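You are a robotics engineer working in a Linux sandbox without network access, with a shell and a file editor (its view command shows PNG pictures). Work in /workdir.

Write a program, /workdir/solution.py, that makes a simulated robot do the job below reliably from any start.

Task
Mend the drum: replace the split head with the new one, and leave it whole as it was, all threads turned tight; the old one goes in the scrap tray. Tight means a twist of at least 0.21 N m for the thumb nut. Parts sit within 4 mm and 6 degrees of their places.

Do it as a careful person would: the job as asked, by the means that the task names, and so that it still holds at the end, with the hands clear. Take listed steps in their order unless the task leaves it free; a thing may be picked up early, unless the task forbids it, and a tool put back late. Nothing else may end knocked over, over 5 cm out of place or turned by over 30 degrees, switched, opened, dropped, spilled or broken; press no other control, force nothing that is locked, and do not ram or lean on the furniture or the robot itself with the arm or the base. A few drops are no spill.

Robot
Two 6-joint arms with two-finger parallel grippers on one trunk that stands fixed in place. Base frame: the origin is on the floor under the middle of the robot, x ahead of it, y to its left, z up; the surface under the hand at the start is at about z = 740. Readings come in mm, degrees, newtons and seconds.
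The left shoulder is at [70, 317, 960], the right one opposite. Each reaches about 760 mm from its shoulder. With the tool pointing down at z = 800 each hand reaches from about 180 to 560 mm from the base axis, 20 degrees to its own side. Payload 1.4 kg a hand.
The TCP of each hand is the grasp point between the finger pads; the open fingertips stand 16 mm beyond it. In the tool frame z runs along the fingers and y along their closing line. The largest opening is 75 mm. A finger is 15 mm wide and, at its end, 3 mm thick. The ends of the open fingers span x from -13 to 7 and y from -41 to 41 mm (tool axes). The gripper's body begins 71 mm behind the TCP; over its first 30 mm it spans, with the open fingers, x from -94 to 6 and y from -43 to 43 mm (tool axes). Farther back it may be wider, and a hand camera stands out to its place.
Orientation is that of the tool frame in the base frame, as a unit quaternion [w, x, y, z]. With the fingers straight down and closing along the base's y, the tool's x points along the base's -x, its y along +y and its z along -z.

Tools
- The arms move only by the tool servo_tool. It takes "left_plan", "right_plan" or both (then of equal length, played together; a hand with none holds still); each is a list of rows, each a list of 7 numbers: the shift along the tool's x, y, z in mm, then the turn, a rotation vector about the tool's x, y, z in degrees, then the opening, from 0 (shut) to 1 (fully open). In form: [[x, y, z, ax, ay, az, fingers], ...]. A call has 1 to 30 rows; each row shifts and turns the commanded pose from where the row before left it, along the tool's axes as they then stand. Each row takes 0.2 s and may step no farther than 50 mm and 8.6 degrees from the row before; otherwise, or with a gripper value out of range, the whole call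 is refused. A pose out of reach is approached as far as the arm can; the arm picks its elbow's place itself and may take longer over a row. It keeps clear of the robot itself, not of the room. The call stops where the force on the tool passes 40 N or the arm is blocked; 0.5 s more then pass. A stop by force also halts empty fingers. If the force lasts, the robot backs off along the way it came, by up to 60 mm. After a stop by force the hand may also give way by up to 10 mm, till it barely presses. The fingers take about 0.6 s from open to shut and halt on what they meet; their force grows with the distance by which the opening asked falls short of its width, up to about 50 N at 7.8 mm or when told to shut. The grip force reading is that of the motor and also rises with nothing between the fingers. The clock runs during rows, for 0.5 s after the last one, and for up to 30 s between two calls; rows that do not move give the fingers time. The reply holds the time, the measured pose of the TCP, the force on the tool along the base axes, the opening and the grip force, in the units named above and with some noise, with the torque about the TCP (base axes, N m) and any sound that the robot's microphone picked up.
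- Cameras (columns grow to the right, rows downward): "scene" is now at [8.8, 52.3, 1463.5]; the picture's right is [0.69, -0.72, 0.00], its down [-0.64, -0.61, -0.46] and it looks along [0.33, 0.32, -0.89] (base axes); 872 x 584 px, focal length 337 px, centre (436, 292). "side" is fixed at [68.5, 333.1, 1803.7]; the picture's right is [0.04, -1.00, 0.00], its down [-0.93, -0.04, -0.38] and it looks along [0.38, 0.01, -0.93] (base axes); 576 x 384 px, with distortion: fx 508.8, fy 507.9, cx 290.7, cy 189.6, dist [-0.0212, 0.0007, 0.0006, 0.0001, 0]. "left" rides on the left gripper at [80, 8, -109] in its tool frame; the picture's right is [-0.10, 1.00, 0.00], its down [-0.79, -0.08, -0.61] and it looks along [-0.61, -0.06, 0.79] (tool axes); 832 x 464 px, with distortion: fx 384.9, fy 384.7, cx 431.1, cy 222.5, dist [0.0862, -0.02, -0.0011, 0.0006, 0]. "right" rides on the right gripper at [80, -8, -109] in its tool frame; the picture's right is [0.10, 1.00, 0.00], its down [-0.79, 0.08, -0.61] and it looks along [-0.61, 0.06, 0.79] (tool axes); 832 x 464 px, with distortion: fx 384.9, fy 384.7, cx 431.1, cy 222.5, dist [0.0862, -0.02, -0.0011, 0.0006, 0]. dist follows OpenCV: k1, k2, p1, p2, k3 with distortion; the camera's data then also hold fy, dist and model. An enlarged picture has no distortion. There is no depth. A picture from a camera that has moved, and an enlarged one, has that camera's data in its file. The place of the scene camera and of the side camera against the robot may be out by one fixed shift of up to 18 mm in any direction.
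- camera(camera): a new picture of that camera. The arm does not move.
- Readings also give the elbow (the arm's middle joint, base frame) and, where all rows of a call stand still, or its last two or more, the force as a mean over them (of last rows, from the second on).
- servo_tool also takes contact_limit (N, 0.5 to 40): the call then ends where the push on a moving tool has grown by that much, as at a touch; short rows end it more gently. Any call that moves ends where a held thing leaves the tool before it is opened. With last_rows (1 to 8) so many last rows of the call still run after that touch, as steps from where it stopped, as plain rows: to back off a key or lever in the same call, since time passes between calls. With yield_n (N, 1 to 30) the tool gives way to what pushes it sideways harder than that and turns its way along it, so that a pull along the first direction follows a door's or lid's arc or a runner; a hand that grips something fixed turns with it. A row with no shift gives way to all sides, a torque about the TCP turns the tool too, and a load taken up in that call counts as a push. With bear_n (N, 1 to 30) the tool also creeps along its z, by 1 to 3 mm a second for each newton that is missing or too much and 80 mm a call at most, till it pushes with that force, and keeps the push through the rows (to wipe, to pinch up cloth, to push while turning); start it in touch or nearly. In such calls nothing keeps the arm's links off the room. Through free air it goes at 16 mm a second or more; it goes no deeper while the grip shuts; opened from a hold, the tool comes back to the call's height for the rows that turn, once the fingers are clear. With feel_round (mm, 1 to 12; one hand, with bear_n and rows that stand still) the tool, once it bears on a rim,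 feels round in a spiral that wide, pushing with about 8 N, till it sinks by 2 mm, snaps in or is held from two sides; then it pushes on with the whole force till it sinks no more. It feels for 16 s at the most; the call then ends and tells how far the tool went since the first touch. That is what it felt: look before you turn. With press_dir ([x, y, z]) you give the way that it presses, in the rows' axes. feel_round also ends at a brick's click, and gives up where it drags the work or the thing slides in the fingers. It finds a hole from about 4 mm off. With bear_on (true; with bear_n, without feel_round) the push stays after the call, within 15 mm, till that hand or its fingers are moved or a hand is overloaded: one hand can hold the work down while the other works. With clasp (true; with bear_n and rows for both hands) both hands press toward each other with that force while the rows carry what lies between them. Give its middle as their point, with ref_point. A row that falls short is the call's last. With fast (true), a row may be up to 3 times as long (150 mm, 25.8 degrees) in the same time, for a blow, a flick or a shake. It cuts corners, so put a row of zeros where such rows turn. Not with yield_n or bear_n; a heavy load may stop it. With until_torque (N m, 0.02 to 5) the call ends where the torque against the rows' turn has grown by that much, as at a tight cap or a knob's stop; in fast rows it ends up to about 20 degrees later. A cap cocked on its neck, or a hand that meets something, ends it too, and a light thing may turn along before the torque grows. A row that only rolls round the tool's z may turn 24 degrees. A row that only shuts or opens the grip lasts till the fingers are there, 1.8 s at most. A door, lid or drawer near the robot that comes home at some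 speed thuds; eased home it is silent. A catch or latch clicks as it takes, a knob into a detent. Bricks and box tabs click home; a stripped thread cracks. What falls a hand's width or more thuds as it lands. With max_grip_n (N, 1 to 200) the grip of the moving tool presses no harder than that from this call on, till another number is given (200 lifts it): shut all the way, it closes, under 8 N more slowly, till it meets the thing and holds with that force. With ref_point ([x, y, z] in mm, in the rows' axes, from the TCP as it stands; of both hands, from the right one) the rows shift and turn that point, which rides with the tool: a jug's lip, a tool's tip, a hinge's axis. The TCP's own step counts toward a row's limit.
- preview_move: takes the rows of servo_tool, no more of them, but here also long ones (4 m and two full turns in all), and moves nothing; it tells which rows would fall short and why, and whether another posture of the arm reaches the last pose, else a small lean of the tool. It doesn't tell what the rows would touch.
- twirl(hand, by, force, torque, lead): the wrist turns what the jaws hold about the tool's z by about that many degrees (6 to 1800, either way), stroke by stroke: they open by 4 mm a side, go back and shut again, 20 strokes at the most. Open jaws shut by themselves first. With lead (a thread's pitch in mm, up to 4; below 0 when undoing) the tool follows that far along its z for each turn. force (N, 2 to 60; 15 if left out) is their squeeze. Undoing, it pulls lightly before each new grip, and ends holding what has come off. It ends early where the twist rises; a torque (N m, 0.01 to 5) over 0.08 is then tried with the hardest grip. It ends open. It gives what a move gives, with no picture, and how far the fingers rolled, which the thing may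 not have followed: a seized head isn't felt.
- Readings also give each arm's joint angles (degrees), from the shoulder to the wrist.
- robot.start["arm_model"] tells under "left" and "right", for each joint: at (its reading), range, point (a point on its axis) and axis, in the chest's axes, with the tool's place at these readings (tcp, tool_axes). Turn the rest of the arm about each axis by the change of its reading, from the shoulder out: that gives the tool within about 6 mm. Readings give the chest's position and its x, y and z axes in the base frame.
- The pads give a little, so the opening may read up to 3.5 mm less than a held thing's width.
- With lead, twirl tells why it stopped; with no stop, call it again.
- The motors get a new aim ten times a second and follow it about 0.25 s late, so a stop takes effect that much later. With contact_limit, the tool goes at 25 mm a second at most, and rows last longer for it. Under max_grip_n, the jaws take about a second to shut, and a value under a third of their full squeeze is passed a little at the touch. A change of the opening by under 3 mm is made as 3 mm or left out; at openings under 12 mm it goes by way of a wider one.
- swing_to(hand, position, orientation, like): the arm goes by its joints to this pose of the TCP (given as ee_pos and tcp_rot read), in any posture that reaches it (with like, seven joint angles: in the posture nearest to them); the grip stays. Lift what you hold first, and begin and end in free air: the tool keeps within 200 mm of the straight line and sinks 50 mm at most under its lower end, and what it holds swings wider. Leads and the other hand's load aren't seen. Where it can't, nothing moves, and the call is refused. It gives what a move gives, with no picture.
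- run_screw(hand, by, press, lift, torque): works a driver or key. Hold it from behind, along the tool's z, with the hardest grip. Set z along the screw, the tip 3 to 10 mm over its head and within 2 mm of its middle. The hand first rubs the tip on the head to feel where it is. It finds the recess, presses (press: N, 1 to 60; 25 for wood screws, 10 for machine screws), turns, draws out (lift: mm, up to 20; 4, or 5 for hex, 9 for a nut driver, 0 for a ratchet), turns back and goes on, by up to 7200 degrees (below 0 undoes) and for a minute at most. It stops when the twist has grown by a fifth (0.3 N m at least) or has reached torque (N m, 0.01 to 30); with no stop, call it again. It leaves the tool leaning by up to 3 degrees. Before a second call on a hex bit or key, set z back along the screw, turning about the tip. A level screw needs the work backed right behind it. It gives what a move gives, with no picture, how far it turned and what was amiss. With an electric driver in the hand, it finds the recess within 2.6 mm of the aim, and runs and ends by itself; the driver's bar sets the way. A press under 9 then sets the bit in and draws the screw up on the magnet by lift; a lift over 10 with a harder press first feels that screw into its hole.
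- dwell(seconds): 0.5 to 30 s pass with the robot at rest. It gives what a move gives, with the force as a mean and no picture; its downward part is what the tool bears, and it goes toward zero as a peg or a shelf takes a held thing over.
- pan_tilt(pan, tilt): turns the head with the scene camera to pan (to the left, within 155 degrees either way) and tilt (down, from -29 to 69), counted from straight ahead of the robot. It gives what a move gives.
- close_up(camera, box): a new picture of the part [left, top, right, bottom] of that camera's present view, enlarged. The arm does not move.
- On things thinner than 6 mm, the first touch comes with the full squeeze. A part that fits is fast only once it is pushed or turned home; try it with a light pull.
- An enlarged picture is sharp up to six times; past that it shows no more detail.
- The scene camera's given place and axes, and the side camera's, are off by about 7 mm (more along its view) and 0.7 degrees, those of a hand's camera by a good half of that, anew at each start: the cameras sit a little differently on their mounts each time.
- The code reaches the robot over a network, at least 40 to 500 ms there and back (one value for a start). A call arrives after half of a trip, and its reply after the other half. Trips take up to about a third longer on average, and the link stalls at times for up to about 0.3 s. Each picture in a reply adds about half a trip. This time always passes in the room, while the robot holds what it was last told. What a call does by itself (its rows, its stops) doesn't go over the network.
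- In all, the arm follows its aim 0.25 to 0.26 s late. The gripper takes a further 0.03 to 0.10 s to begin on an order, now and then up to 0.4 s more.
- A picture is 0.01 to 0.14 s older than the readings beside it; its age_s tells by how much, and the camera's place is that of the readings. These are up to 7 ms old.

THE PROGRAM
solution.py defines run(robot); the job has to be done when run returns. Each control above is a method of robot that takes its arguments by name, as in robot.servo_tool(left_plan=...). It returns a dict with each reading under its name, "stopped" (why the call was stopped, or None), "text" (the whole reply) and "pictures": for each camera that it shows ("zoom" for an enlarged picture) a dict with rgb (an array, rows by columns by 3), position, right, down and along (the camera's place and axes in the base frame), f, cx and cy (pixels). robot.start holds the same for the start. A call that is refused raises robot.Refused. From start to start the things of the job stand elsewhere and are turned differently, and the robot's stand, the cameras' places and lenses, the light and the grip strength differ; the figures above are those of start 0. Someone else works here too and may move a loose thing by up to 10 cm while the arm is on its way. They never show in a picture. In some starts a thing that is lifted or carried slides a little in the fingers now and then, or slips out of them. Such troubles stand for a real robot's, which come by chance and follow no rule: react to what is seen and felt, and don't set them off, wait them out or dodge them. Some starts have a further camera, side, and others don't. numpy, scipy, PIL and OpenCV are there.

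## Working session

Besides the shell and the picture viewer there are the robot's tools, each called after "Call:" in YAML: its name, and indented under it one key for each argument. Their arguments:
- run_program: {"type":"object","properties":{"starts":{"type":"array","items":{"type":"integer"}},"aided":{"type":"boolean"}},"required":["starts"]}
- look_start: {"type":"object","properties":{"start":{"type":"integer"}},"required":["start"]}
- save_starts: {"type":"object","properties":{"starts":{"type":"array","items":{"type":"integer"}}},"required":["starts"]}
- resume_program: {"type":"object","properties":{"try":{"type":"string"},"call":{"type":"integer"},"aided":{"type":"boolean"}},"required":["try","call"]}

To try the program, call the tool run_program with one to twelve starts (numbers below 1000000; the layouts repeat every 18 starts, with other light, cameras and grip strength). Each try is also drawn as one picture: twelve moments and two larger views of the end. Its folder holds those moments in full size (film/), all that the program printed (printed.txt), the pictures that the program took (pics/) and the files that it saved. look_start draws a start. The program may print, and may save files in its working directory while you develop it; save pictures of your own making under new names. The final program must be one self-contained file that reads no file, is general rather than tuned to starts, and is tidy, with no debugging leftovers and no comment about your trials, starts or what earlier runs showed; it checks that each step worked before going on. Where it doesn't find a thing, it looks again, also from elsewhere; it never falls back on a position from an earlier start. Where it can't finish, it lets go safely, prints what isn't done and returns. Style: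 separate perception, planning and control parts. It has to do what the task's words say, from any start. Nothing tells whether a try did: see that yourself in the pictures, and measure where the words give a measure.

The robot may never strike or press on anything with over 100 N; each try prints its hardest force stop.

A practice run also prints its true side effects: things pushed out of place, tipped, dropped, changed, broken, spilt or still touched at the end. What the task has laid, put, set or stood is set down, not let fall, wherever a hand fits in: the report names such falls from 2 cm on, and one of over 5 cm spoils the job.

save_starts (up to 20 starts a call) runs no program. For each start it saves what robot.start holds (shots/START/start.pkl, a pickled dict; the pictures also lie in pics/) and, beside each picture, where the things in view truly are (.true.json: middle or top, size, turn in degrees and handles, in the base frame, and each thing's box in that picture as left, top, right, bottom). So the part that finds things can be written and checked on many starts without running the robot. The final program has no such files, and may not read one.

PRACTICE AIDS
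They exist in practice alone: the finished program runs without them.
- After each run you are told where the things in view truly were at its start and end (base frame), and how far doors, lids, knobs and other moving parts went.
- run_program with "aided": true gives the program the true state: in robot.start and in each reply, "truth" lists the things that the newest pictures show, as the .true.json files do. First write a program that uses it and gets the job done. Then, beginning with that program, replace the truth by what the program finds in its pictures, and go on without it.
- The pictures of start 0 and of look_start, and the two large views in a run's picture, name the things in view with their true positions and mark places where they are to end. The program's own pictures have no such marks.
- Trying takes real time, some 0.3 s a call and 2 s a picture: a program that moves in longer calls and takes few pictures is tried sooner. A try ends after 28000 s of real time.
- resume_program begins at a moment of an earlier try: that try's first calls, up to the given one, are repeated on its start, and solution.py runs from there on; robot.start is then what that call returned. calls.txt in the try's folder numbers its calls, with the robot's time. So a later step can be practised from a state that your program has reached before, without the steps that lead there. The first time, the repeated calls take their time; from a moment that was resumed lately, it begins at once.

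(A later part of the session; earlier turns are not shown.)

View /workdir/view/m1.png

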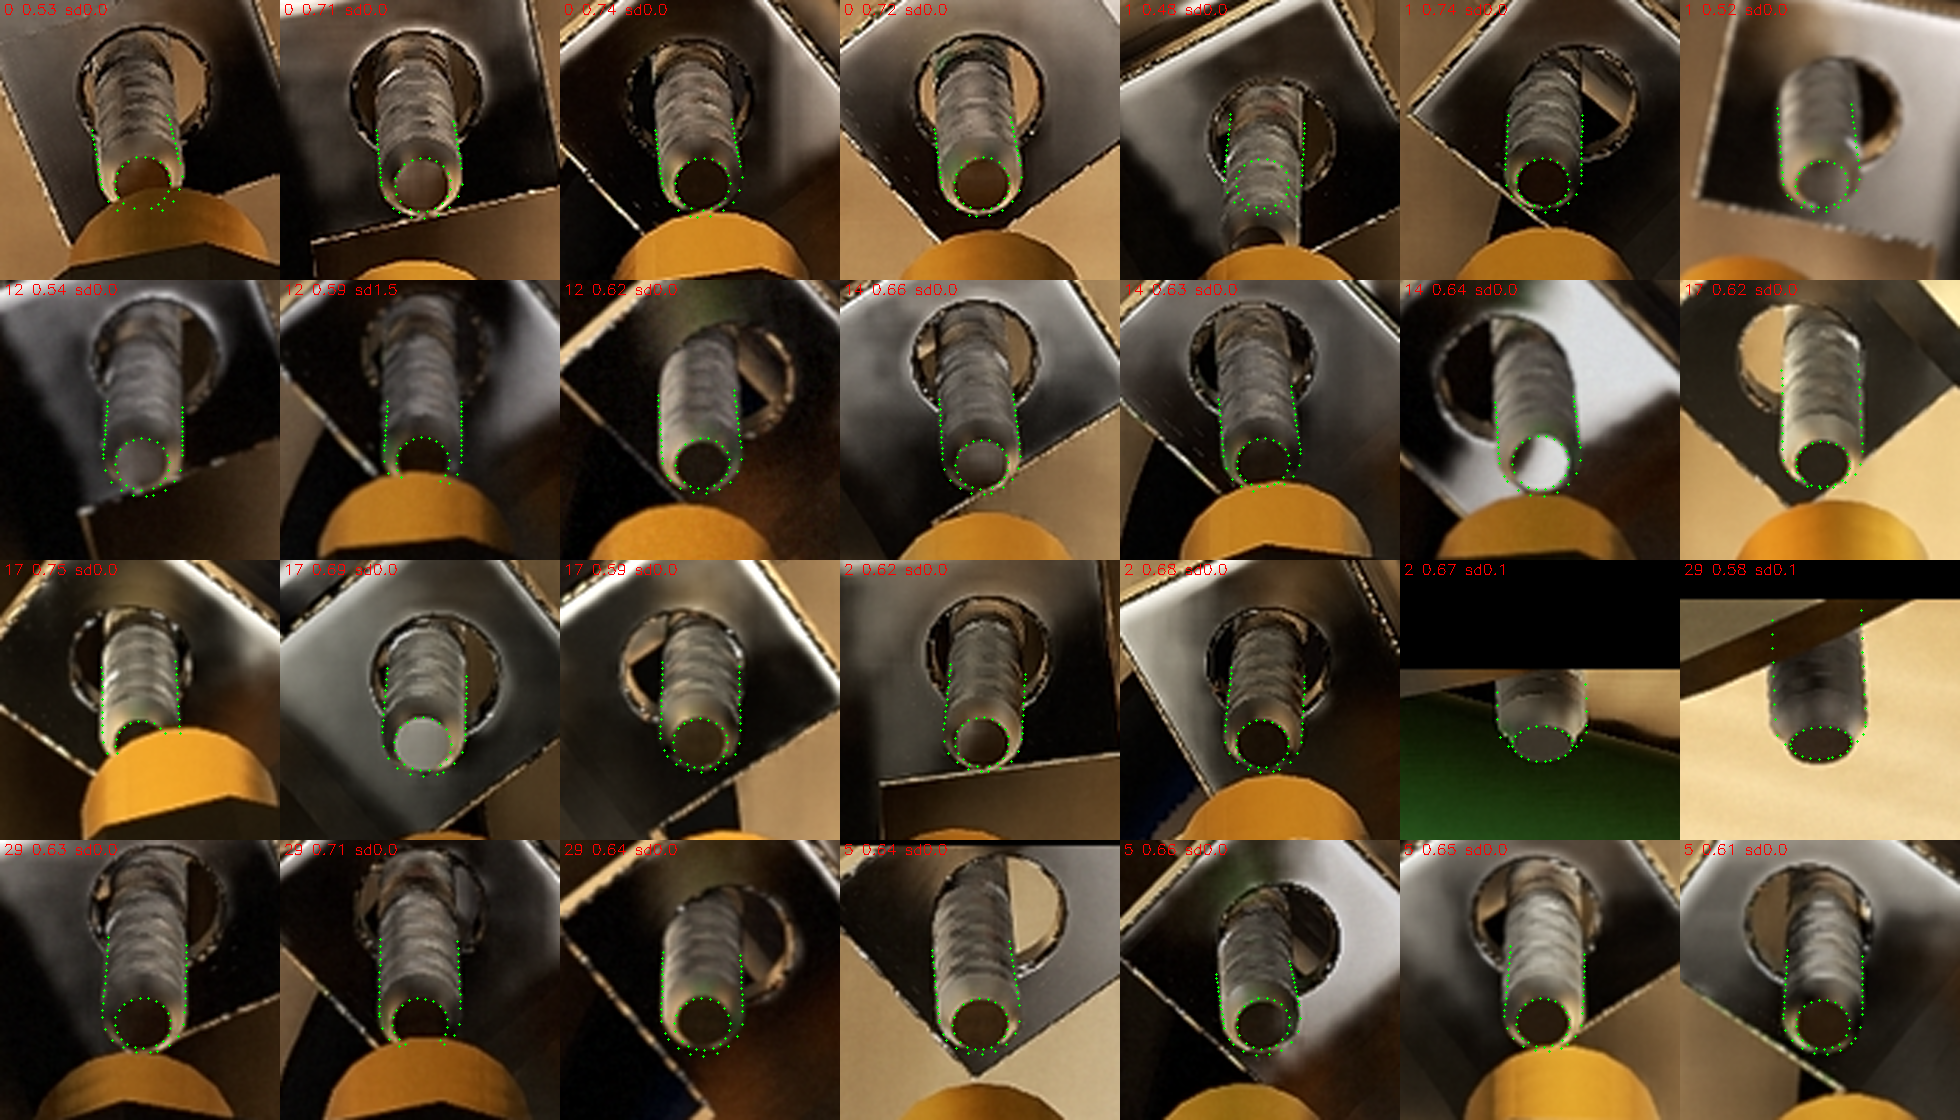

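```bash
cd /workdir && wc -l src/*.py dev/devlib.py dev/lib3.py dev/e12.py dev/mock.py dev/off.py && cat src/00_geometry.py src/10_edges.py src/20_shapes.py
```

```text
   170 src/00_geometry.py
   266 src/10_edges.py
   174 src/20_shapes.py
   182 src/25_scene.py
   114 src/30_estimate.py
   212 src/40_world.py
   204 src/45_plans.py
   156 src/50_arm.py
   136 src/60_eyes.py
   173 src/70_nuts.py
    97 src/75_hoop.py
   125 src/80_heads.py
    39 dev/devlib.py
    39 dev/lib3.py
    22 dev/e12.py
    48 dev/mock.py
    26 dev/off.py
  2183 total
import itertools

import cv2
import numpy as np
from scipy.spatial.transform import Rotation

# ======================================================================================
# Geometry (mm and degrees; poses are 4 x 4 matrices)
# ======================================================================================

UP = np.array([0.0, 0.0, 1.0])


def unit(v):
    v = np.asarray(v, float)
    return v / np.linalg.norm(v)


def rotvec(v):
    return cv2.Rodrigues(np.radians(np.asarray(v, float)))[0]


def logrot(R):
    return Rotation.from_matrix(R).as_rotvec(degrees=True)


def ortho(R):
    u, _, vt = np.linalg.svd(R)
    return u @ vt


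def pose(R, p):
    T = np.eye(4)
    T[:3, :3], T[:3, 3] = R, p
    return T


def shift(x=0.0, y=0.0, z=0.0):
    return pose(np.eye(3), (x, y, z))


def turn(x=0.0, y=0.0, z=0.0):
    return pose(rotvec((x, y, z)), 0)


def upright(x, y, z, yaw=0.0):
    return pose(rotvec((0, 0, yaw)), (x, y, z))


def inv(T):
    return pose(T[:3, :3].T, -T[:3, :3].T @ T[:3, 3])


def apply(T, P):
    return np.asarray(P, float) @ T[:3, :3].T + T[:3, 3]


def twist(x):
    return pose(rotvec(x[3:6]), x[:3])


def untwist(T):
    return np.r_[T[:3, 3], logrot(T[:3, :3])]


def between(A, B, share):
    return A @ twist(share * untwist(inv(A) @ B))


def heading(v):
    return np.degrees(np.arctan2(v[1], v[0]))


def direction(yaw):
    return np.array([np.cos(np.radians(yaw)), np.sin(np.radians(yaw)), 0.0])


def wrap(angle, period=360.0):
    return (angle + period / 2) % period - period / 2


def tilt_of(T):
    return np.degrees(np.arccos(np.clip(T[2, 2], -1, 1)))


def flat_distance(a, b):
    return float(np.hypot(a[0] - b[0], a[1] - b[1]))


def tool_turn(azimuth, lean=0.0, roll=0.0):
    """Fingers down with the camera on the side away from azimuth; lean tips the fingers toward azimuth."""
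    return turn(z=azimuth) @ turn(y=-lean) @ turn(y=180) @ turn(z=roll)


def axis_rot(axis, angle):
    """Rotation matrices about a coordinate axis for an array of angles in radians."""
    angle = np.asarray(angle, float)
    R = np.zeros(angle.shape + (3, 3))
    i, j = (axis + 1) % 3, (axis + 2) % 3
    R[..., axis, axis] = 1
    R[..., i, i] = R[..., j, j] = np.cos(angle)
    R[..., j, i] = np.sin(angle)
    R[..., i, j] = -np.sin(angle)
    return R


class Kinematics:
    """Closed-form kinematics of one arm: a turntable, three parallel joints and a two-joint wrist.
    Joint values count from the posture with the upper arm upright and the hand pointing straight ahead."""

    ZERO = np.array([0, 0, 90, 0, 90, 0.0])

    def __init__(self, start, side):
        model = start["arm_model"][side]
        moving = [i for i, (lo, hi) in enumerate(model["range"]) if hi > lo]
        chest = np.array(start["chest position"])
        T, points, axes = np.eye(4), [], []
        for i, zero in zip(moving, self.ZERO):
            point, axis = np.array(model["point"][i]) + chest, unit(model["axis"][i])
            points.append(apply(T, point))
            axes.append(T[:3, :3] @ axis)
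            R = rotvec(axis * (zero - model["at"][i]))
            T = T @ pose(R, point - R @ point)
        tcp = apply(T, np.array(model["tcp"]) + chest)
        sign = np.sign([axes[i][k] for i, k in enumerate((2, 1, 1, 1, 2, 0))])
        ends = (np.array(model["range"])[moving] - self.ZERO[:, None]) * sign[:, None]
        self.lo, self.hi = ends.min(1), ends.max(1)
        plane = np.array([1.0, 0, 1])
        wrist = np.array([points[4][0], points[0][1], points[3][2]])
        self.base = np.array([points[0][0], points[0][1], points[1][2]])
        self.links = [(b - a) * plane for a, b in zip([self.base, *points[1:4]], [*points[1:4], wrist])]
        self.tool = pose(rotvec((0, 90, 0)), (tcp - wrist) * plane)

    def frames(self, q):
        """Shoulder, elbow, first wrist joint and wrist centre, and the tool's pose, for rows of joint values."""
        a = np.radians(q)
        table = axis_rot(2, a[..., 0])
        points, p = [], self.base
        for i, link in enumerate(self.links):
            R = table @ axis_rot(1, a[..., 1:i + 1].sum(-1))
            p = p + R @ link
            points.append(p)
        T = np.zeros(a.shape[:-1] + (4, 4))
        T[..., :3, :3], T[..., :3, 3], T[..., 3, 3] = R @ axis_rot(2, a[..., 4]) @ axis_rot(0, a[..., 5]), p, 1
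        return points, T @ self.tool

    def forward(self, q):
        return self.frames(q)[1]

    def inverse(self, T):
        """Elbow-up joint values for tool poses; not a number where the wrist is out of reach."""
        W = T @ inv(self.tool)
        p = W[..., :3, 3] - self.base
        q0 = np.arctan2(p[..., 1], p[..., 0])
        R = axis_rot(2, -q0) @ W[..., :3, :3]
        pitch = np.arctan2(-R[..., 2, 0], R[..., 0, 0])
        q4 = np.arcsin(np.clip(R[..., 1, 0], -1, 1))
        q5 = np.arctan2(-R[..., 1, 2], R[..., 1, 1])
        shoulder, upper, fore, hand = (complex(link[0], -link[2]) for link in self.links)
        goal = np.hypot(p[..., 0], p[..., 1]) - 1j * p[..., 2] - shoulder - hand * np.exp(1j * pitch)
        cos = (np.abs(goal) ** 2 - abs(upper) ** 2 - abs(fore) ** 2) / (2 * abs(upper) * abs(fore))
        bend = np.arccos(np.where(np.abs(cos) <= 1, cos, np.nan))
        q2 = bend - np.angle(fore / upper)
        q1 = np.angle(goal / upper) - np.angle(abs(upper) + abs(fore) * np.exp(1j * bend))
        return wrap(np.degrees(np.stack([q0, q1, q2, pitch - q1 - q2, q4, q5], -1)))

    def margin(self, q):
        """Degrees to the nearest joint limit or to the stretched elbow; negative if out of reach."""
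        room = np.minimum(np.minimum(q - self.lo, self.hi - q).min(-1), q[..., 2] + 62)
        return np.where(np.isnan(room), -90.0, room)


# ======================================================================================
# Perception: fitting the edges of known shapes to a picture
# ======================================================================================

class Picture:
    """One camera picture with its lens, prepared for edge searches."""

    def __init__(self, data):
        self.rgb = np.asarray(data["rgb"])
        self.h, self.w = self.rgb.shape[:2]
        self.f = np.array([data["f"], data.get("fy", data["f"])], float)
        self.c = np.array([data["cx"], data["cy"]], float) - 0.5
        self.dist = np.array(data.get("dist", np.zeros(5)), float)
        self.pose = pose(ortho(np.column_stack([data["right"], data["down"], data["along"]])), data["position"])
        self.tone = cv2.GaussianBlur(np.log(self.rgb.astype(np.float32) + 40), (0, 0), 0.8)
        self.blocked = np.zeros((self.h, self.w), np.uint8)
        self._maps = {}

    def project(self, P):
        z = np.maximum(P[..., 2], 1.0)
        x, y = np.clip(P[..., 0] / z, -9, 9), np.clip(P[..., 1] / z, -9, 9)
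        k1, k2, p1, p2 = self.dist[:4]
        r2 = np.minimum(x * x + y * y, 2.0)
        k = 1 + k1 * r2 + k2 * r2 * r2
        u = x * k + 2 * p1 * x * y + p2 * (r2 + 2 * x * x)
        v = y * k + 2 * p2 * x * y + p1 * (r2 + 2 * y * y)
        return np.stack([u, v], -1) * self.f + self.c

    def rays(self, px):
        K = np.array([[self.f[0], 0, self.c[0]], [0, self.f[1], self.c[1]], [0, 0, 1]])
        xy = cv2.undistortPoints(np.asarray(px, float).reshape(-1, 1, 2), K, self.dist)[:, 0]
        return np.column_stack([xy, np.ones(len(xy))])

    def block(self, points, grow=4):
        """Exclude the convex hull of camera-frame points from all searches."""
        hull = cv2.convexHull(np.rint(self.project(points)).astype(np.int32))
        cv2.fillConvexPoly(self.blocked, hull, 1)
        cv2.polylines(self.blocked, [hull], True, 1, 2 * int(grow * self.f[0] / 385) + 1)

    def free(self, px, margin=3):
        ok = (px > margin).all(1) & (px[:, 0] < self.w - 1 - margin) & (px[:, 1] < self.h - 1 - margin)
        i = np.rint(px[ok]).astype(int)
        ok[ok] = self.blocked[i[:, 1], i[:, 0]] == 0
        return ok

    @staticmethod
    def sample(image, px):
        px = px.astype(np.float32)
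        return cv2.remap(image, px[..., 0], px[..., 1], cv2.INTER_LINEAR, borderMode=cv2.BORDER_REPLICATE)

    def edge_profile(self, px, normal, signed, reach):
        """Edge strength at whole-pixel steps along each normal; signed edges must brighten along it."""
        steps = np.arange(-reach - 1, reach + 2)
        line = px[:, None] + steps[None, :, None] * normal[:, None]
        side = 1.5 * normal[:, None, ::-1] * [1, -1]
        tone = sum(self.sample(self.tone, line + k * side) for k in (-1, 0, 1)) / 3
        g = (tone[:, 2:] - tone[:, :-2]) / 2
        return np.where(signed[:, None], np.maximum(g.mean(-1), 0), np.sqrt((g * g).mean(-1)))

    def edge_maps(self, cell):
        """Coarse maps of edge strength, one for each of 16 directions, tolerant to shifts of one cell."""
        if cell not in self._maps:
            grey = cv2.GaussianBlur(self.tone.mean(-1), (0, 0), 0.7)
            gx, gy = cv2.Sobel(grey, cv2.CV_32F, 1, 0) / 8, cv2.Sobel(grey, cv2.CV_32F, 0, 1) / 8
            size = np.hypot(gx, gy) + 1e-6
            strength = size / (size + 0.04) * (self.blocked == 0) * (size > 0.012)
            angle = np.arctan2(gy, gx) * np.float32(8 / np.pi)
            maps = []
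            for k in range(16):
                m = strength * np.maximum(1.3 - np.abs(wrap(angle - k, 16)), 0).clip(0, 1)
                m = cv2.dilate(m.astype(np.float32), np.ones((cell | 1, cell | 1), np.uint8))
                maps.append(cv2.GaussianBlur(m, (0, 0), cell / 2)[::cell, ::cell])
            self._maps[cell] = np.array(maps)
        return self._maps[cell]


def edge_rows(P, tangent, dark=None, tag=0):
    """Edge samples as rows: point, tangent, direction of the darker side (zero if unknown), tag."""
    out = np.zeros((len(P), 10))
    out[:, :3], out[:, 3:6], out[:, 9] = P, tangent, tag
    if dark is not None:
        out[:, 6:9] = dark
    return out


def moved_rows(T, rows):
    R = T[:3, :3].T
    return np.hstack([apply(T, rows[:, :3]), rows[:, 3:6] @ R, rows[:, 6:9] @ R, rows[:, 9:]])


def circle(r, z, step=3.0, dark=None, tag=0):
    """Samples of a level circle; dark is the (radial, vertical) direction of its darker side."""
    a = np.linspace(0, 2 * np.pi, max(8, int(2 * np.pi * r / step)), endpoint=False)
    out = np.column_stack([np.cos(a), np.sin(a), 0 * a])
    side = None if dark is None else dark[0] * out + dark[1] * UP
    return edge_rows(r * out + z * UP, np.column_stack([-out[:, 1], out[:, 0], 0 * a]), side, tag)


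def polyline(points, step=2.0, dark=None, tag=0):
    points, rows = np.array(points, float), []
    for a, b in zip(points[:-1], points[1:]):
        n = max(1, int(np.linalg.norm(b - a) / step))
        rows.append(edge_rows(a + ((np.arange(n) + 0.5) / n)[:, None] * (b - a), unit(b - a), dark, tag))
    return np.vstack(rows)


def outline(profile, eye, step=2.0, dark=0, tag=0, ends=(True, True)):
    """Silhouette of a convex turned body, given as (radius, height) from the bottom up; dark=1: darker inside."""
    profile = np.array(profile, float)
    d = np.diff(profile, axis=0)
    normals = np.vstack([[0, -1], np.column_stack([d[:, 1], -d[:, 0]]), [0, 1]])
    rows = [np.zeros((0, 10))]
    for i, (r, z) in enumerate(profile):
        if (i > 0 or ends[0]) and (i < len(profile) - 1 or ends[1]):
            c = circle(r, z, step, tag=tag)
            away = c[:, :2] @ eye[:2] / r - r
            facing = [n[0] * away + n[1] * (eye[2] - z) > 0 for n in normals[i:i + 2]]
            rows.append(c[facing[0] != facing[1]])
    for (r0, z0), (r1, z1), n in zip(profile[:-1], profile[1:], normals[1:-1]):
        cos = (r0 - n[1] * (eye[2] - z0) / n[0]) / max(np.hypot(*eye[:2]), 1e-6)
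        if abs(cos) < 1:
            for way in (-1, 1):
                u = direction(heading(eye) + way * np.degrees(np.arccos(cos)))
                rows.append(polyline([r0 * u + z0 * UP, r1 * u + z1 * UP], step, tag=tag))
    rows = np.vstack(rows)
    rows[:, 6:9] = dark * (profile[:, 1].mean() * UP - rows[:, :3]) / 10
    return rows


def behind_cylinder(P, eye, r, z0, z1, hollow=False):
    d = eye - P
    a = np.maximum((d[:, :2] ** 2).sum(1), 1e-9)
    b = (P[:, :2] * d[:, :2]).sum(1) / a
    disc = b * b - ((P[:, :2] ** 2).sum(1) - r * r) / a
    root = np.sqrt(np.maximum(disc, 0))
    t0, t1 = -b - root, -b + root
    dz = np.where(np.abs(d[:, 2]) < 1e-6, 1e-6, d[:, 2])
    s0, s1 = (z0 - P[:, 2]) / dz, (z1 - P[:, 2]) / dz
    s0, s1 = np.maximum(np.minimum(s0, s1), 0), np.minimum(np.maximum(s0, s1), 1)
    if hollow:
        return (disc > 0) & (((t0 > s0) & (t0 < s1)) | ((t1 > s0) & (t1 < s1)))
    return (disc > 0) & (np.maximum(t0, s0) < np.minimum(t1, s1))


def behind_box(P, eye, lo, hi):
    d = np.where(np.abs(eye - P) < 1e-6, 1e-6, eye - P)
    s0, s1 = (lo - P) / d, (hi - P) / d
    return np.maximum(np.minimum(s0, s1).max(1), 0) < np.minimum(np.maximum(s0, s1).min(1), 1)


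def visible_edges(pic, shape, T, others=()):
    """Unhidden edge samples of a shape at T; others are (shape, pose) in the way, all in the camera's frame."""
    eye = inv(T)[:3, 3]
    rows = shape.edges(eye)
    P = apply(T, rows[:, :3])
    rows = rows[pic.free(pic.project(P)) & (P[:, 2] > 25)]
    rows = rows[~shape.hides(rows[:, :3], eye)]
    for other, at in others:
        rows = rows[~other.hides(apply(inv(at) @ T, rows[:, :3]), inv(at)[:3, 3])]
    P = apply(T, rows[:, :3])
    px = pic.project(P)
    tangent = pic.project(P + 0.1 * rows[:, 3:6] @ T[:3, :3].T) - px
    normal = tangent[:, ::-1] * [1, -1] / np.maximum(np.linalg.norm(tangent, axis=1, keepdims=True), 1e-9)
    toward_dark = ((pic.project(P + 0.1 * rows[:, 6:9] @ T[:3, :3].T) - px) * normal).sum(1)
    normal[toward_dark > 0] *= -1
    return rows, px, normal, rows[:, 6:9].any(1)


def match_edges(pic, px, normal, signed, reach):
    """For each sample the offset of the likeliest edge along its normal, and a weight from 0 to 1."""
    g = pic.edge_profile(px, normal, signed, reach + 1)
    left, mid, right = g[:, :-2], g[:, 1:-1], g[:, 2:]
    steps = np.arange(-reach, reach + 1)
    strength = np.where((mid >= left) & (mid > right) & (mid > 0.012), mid / (mid + 0.04), 0)
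    best = np.argmax(strength * np.exp(-(steps / (0.9 * reach)) ** 2), axis=1)
    i = np.arange(len(px))
    a, b, c = left[i, best], mid[i, best], right[i, best]
    return steps[best] + np.clip(0.5 * (a - c) / np.minimum(a - 2 * b + c, -1e-9), -0.5, 0.5), strength[i, best]


def edge_jacobian(pic, T, points, px, normal):
    P = apply(T, points)
    grad = np.column_stack([((pic.project(P + 0.05 * axis) - px) * normal).sum(1) / 0.05 for axis in T[:3, :3].T])
    return np.hstack([grad, np.cross(points, grad) * np.pi / 180])


class Fit:
    """A fitted pose with its information matrix and how well each edge sample was matched."""

    def __init__(self, T, info=None, tags=(), hits=(), surprise=0.0):
        self.T, self.surprise = T, surprise
        self.info = np.zeros((6, 6)) if info is None else info
        self.tags, self.hits = np.asarray(tags), np.asarray(hits)
        self.count, self.found = len(self.hits), float(self.hits.sum())
        self.support = self.found / max(self.count, 1)
        self.merit = self.found / (self.count + 15) * np.exp(-surprise / 400)

    def support_of(self, *tags):
        hits = self.hits[np.isin(self.tags, tags)]
        return float(hits.sum()) / (len(hits) + 2)


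def refine(pic, shape, T, prior, prior_info, reaches, others=()):
    """Robust Gauss-Newton fit of a pose to the picture's edges, held by a prior."""
    for reach in reaches:
        rows, px, normal, signed = visible_edges(pic, shape, T, others)
        if len(rows) < 8:
            return Fit(T)
        offset, strength = match_edges(pic, px, normal, signed, reach)
        J = edge_jacobian(pic, T, rows[:, :3], px, normal)
        x, off = np.zeros(6), untwist(inv(prior) @ T)
        scale = max(0.8, reach / 4)
        for widen in (2.0, 1.4, 1.0, 1.0):
            w = strength / (1 + ((offset - J @ x) / (scale * widen)) ** 2) ** 2 / (1.5 * scale) ** 2
            info = J.T @ (J * w[:, None])
            x = np.linalg.solve(info + prior_info, J.T @ (w * offset) - prior_info @ off)
        T = T @ twist(x)
    hits = strength * np.exp(-((offset - J @ x) / 1.5) ** 2)
    return Fit(T, info, rows[:, 9], hits, (off + x) @ prior_info @ (off + x))


def best_shifts(pic, shape, T, radius, cell, others):
    """(score, pose) for the two shifts of the shape's picture, within radius pixels, that match best."""
    rows, px, normal, signed = visible_edges(pic, shape, T, others)
    if len(rows) < 8:
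        return []
    n = int(radius / cell) + 1
    maps = np.pad(pic.edge_maps(cell), ((0, 0), (n + 1, n + 1), (n + 1, n + 1)))
    way = np.rint(np.arctan2(normal[:, 1], normal[:, 0]) * 8 / np.pi).astype(int) % 16
    score = np.zeros((2 * n + 1, 2 * n + 1), np.float32)
    for (u, v), k, one_way in zip(np.rint(px / cell).astype(int) + 1, way, signed):
        window = np.s_[v:v + 2 * n + 1, u:u + 2 * n + 1]
        score += maps[k][window] if one_way else 0.6 * np.maximum(maps[k][window], maps[k - 8][window])
    peaks = np.argwhere(score >= cv2.dilate(score, np.ones((5, 5), np.uint8)))
    peaks = peaks[np.argsort(-score[peaks[:, 0], peaks[:, 1]])[:2]]
    middle, distance = px.mean(0), np.linalg.norm(apply(T, rows[:, :3].mean(0)))
    out = []
    for v, u in peaks:
        a, b = (unit(r) for r in pic.rays([middle, middle + cell * np.array([u - n, v - n])]))
        out.append((score[v, u] / (len(rows) + 15), shift(*(distance * (b - a))) @ T))
    return out


def locate(pic, shape, guess, cov, others=()):
    """The pose of a shape in the camera's frame, searched as widely as the guess's covariance asks for."""
    prior_info = np.linalg.inv(cov)
    rows, px, normal, _ = visible_edges(pic, shape, guess, others)
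    if len(rows) < 8:
        return Fit(guess)
    J = edge_jacobian(pic, guess, rows[:, :3], px, normal)
    spread = np.sqrt(np.percentile(((J @ cov) * J).sum(1), 90))
    fits = [refine(pic, shape, guess, guess, prior_info, reaches, others) for reaches in ((10, 7, 5, 3, 3), (4, 3, 3))]
    if spread > 3:
        rng = np.random.default_rng(0)
        draws = rng.multivariate_normal(np.zeros(6), cov, int(np.clip(spread, 6, 30)))
        cell = int(np.clip(spread / 3, 2, 5))
        starts = []
        for x in [np.zeros(6), *draws]:
            starts += best_shifts(pic, shape, guess @ twist(x), min(3 * spread, 150), cell, others)
        starts.sort(key=lambda start: -start[0])
        reaches = (12, 9, 6, 4, 3, 3) if cell > 3 else (6, 4, 3, 3)
        fits += [refine(pic, shape, T, guess, prior_info, reaches, others) for _, T in starts[:6]]
    best = max(fits, key=lambda fit: fit.merit)
    return refine(pic, shape, best.T, guess, prior_info, (4, 3, 3), others)


# ======================================================================================
# Perception: the shapes of the parts
# ======================================================================================

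TABLE = 740.0
PLATE = np.array([(-60, -410, 870), (152, 410, 895.0)])  # corners of the robot's shoulder plate
ROD_CIRCLE, ROD_TOP = 99.0, 86.0
HEAD_SEAT, HOOP_SEAT, NUT_SEAT = 60.8, 68.8, 71.8       # undersides of the parts above the table
SHELL_RADIUS, SHELL_TOP = 76.0, 74.8
HEAD_RADIUS, HEAD_HEIGHT = 84.5, 16.0
HOOP_WALL, HOOP_HEIGHT, EAR_REACH = 82.6, 24.0, 109.0
NUT_HEIGHT, KNOB_RADIUS, KNOB_FOOT = 37.2, 14.1, 23.3
NEW_HEAD_LEVEL = 31.0                                   # underside of the new head on its rest
TRAY_HALF, TRAY_FLOOR, TRAY_HEIGHT = 115.0, 4.0, 30.0
LEAFLET_HEIGHT = 270.0
RIM, FLANGE, EAR, KNOB, BARREL, FILM, RING, ROD, LUG, SHELL = range(10)
QUARTERS = [turn(z=90 * i) for i in range(4)]


class Group:
    """Shapes that move as one; the muted ones only hide the others."""

    def __init__(self, parts, muted=()):
        self.parts, self.muted = list(parts), list(muted)

    def edges(self, eye):
        return np.vstack([moved_rows(T, shape.edges(apply(inv(T), eye))) for shape, T in self.parts])

    def hides(self, P, eye):
        hidden = np.zeros(len(P), bool)
        for shape, T in self.parts + self.muted:
            hidden |= shape.hides(apply(inv(T), P), apply(inv(T), eye))
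        return hidden


class Nut:
    """Thumb nut; the origin is the middle of the barrel's open end."""

    def edges(self, eye):
        r = KNOB_RADIUS
        knob = [(r - 1, KNOB_FOOT), (r, KNOB_FOOT + 1), (r, NUT_HEIGHT - 2.1), (r - 2.1, NUT_HEIGHT)]
        return np.vstack([outline(knob, eye, 1.5, dark=1, tag=KNOB),
                          outline([(6.6, 0), (6.6, KNOB_FOOT)], eye, 1.5, tag=BARREL, ends=(True, False))])

    def hides(self, P, eye):
        return (behind_cylinder(P, eye, 13.2, KNOB_FOOT + 0.5, NUT_HEIGHT - 1.5)
                | behind_cylinder(P, eye, 6.2, 0.3, KNOB_FOOT))


class RodTip:
    """The end of a rod that stands out over the hoop; the origin is the middle of its flat top."""

    def edges(self, eye):
        return np.vstack([outline([(2.95, -13), (2.95, -1.1), (2, 0)], eye, 0.5, tag=ROD, ends=(False, False)),
                          circle(2, 0, 0.3, tag=ROD)])

    def hides(self, P, eye):
        return np.zeros(len(P), bool)


class Hoop:
    """Hoop with four ears; the origin is the middle of its underside."""

    def __init__(self):
        ear = polyline([(89, -10, 3), (109, -10, 3), (109, 10, 3), (89, 10, 3)], tag=EAR)
        self.rows = np.vstack([circle(81.1, HOOP_HEIGHT, dark=(1, 0), tag=RIM),
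                               circle(84.1, HOOP_HEIGHT, dark=(-1, 0), tag=RIM),
                               circle(89, 3, 5, tag=FLANGE), circle(89, 0, 5, tag=FLANGE),
                               *(moved_rows(T, ear) for T in QUARTERS)])

    def edges(self, eye):
        return self.rows

    def hides(self, P, eye):
        hidden = np.zeros(len(P), bool)
        for r, z0, z1 in ((81.6, 0, 23.5), (83.6, 0, 23.5), (86, 0.4, 2.6), (88.4, 0.4, 2.6)):
            hidden |= behind_cylinder(P, eye, r, z0, z1, hollow=True)
        for T in QUARTERS:
            hidden |= behind_box(apply(T, P), apply(T, eye), (85, -9.6, 0.4), (108.6, 9.6, 2.6))
        return hidden


class Head:
    """Drum head: a film over a ring; the origin is the middle of the ring's underside."""

    def __init__(self):
        self.rows = np.vstack([circle(78.9, HEAD_HEIGHT, dark=(1, -1), tag=FILM),
                               circle(HEAD_RADIUS, 8, 4, tag=RING), circle(HEAD_RADIUS, 0, 4, tag=RING)])

    def edges(self, eye):
        return self.rows

    def hides(self, P, eye):
        return behind_cylinder(P, eye, 78.4, 1, HEAD_HEIGHT - 0.3) | behind_cylinder(P, eye, 84, 0.3, 7.7)


class Shell:
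    """Drum shell with its foot, lugs and rods; the origin is on the table under its middle."""

    def edges(self, eye):
        rows = [circle(84, 0, 5, dark=(-1, 0), tag=SHELL)]
        for T in QUARTERS:
            at = T @ shift(ROD_CIRCLE)
            rows.append(moved_rows(at, outline([(3, 46), (3, ROD_TOP)], apply(inv(at), eye), tag=ROD, ends=(False, True))))
        return np.vstack(rows)

    def hides(self, P, eye):
        hidden = behind_cylinder(P, eye, 75.5, 0, 74.5) | behind_cylinder(P, eye, 83.5, 0.3, 5)
        for T in QUARTERS:
            hidden |= behind_box(apply(T, P), apply(T, eye), (76, -6.5, 24), (105, 6.5, 44))
        return hidden


class Tray:
    """Square tray; the origin is on the table under its middle."""

    def __init__(self):
        def square(half, z):
            return [moved_rows(T, polyline([(half, -half, z), (half, half, z)], 5)) for T in QUARTERS]
        self.rows = np.vstack(square(TRAY_HALF, TRAY_HEIGHT) + square(TRAY_HALF, 0) + square(TRAY_HALF - 5, TRAY_FLOOR))

    def edges(self, eye):
        return self.rows

    def hides(self, P, eye):
        lo, hi = (TRAY_HALF - 4.5, 0.5 - TRAY_HALF, 0.3), (TRAY_HALF - 0.5, TRAY_HALF - 0.5, TRAY_HEIGHT - 0.5)
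        return np.any([behind_box(apply(T, P), apply(T, eye), lo, hi) for T in QUARTERS], 0)


class Fingers:
    """Both fingers at an opening, in the tool's frame."""

    SECTIONS = ((16, -5, 2.7), (1.5, -18, 5.2), (-11, -27, 7.4), (-48, -62, 22.4), (-62, -94, 22.8))  # z, -x end, thickness

    def __init__(self, width):
        self.half = width / 2

    def edges(self, eye):
        rows = []
        for s in (-1, 1):
            back = [(6, s * (self.half + t), z) for z, _, t in self.SECTIONS[:4]]
            face = [(x, s * self.half, z) for z, x in ((16, 6), (16, -5), (1.5, -18))]
            rows += [polyline(back, 1.0, dark=(0, -s, 0)), polyline(face, 1.5, dark=(0, s, 0)),
                     polyline([(6, s * self.half, 16), back[0]], 0.4, dark=(0, 0, -1), tag=1)]
        return np.vstack(rows)

    def hides(self, P, eye):
        return np.zeros(len(P), bool)

    def hulls(self):
        """Convex pieces that together hold the fingers and the gripper's body."""
        out = [np.array([(x, y, z) for x in (6, -94) for y in (-62, 62) for z in (-61, -85)], float)]
        for s in (-1, 1):
            corners = [[(x, s * (self.half + y), z) for x in (6, x0) for y in (0, t)] for z, x0, t in self.SECTIONS]
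            out += [np.array(a + b, float) for a, b in zip(corners[:-1], corners[1:])]
        return out


NUT, ROD_TIP, HOOP, HEAD, BARE_SHELL, TRAY = Nut(), RodTip(), Hoop(), Head(), Shell(), Tray()


def rod_pose(i, height=0.0):
    return QUARTERS[i] @ shift(ROD_CIRCLE, 0, height)


def drum_shape(head, hoop, nuts):
    """The drum with the parts that are on it; nuts gives the height of each nut by its rod."""
    parts = [(BARE_SHELL, np.eye(4))] + [(NUT, rod_pose(i, height)) for i, height in nuts.items()]
    return Group(parts + [(HEAD, shift(z=HEAD_SEAT))] * head + [(HOOP, shift(z=HOOP_SEAT))] * hoop)


WHOLE_DRUM = drum_shape(True, True, dict.fromkeys(range(4), NUT_SEAT))
```

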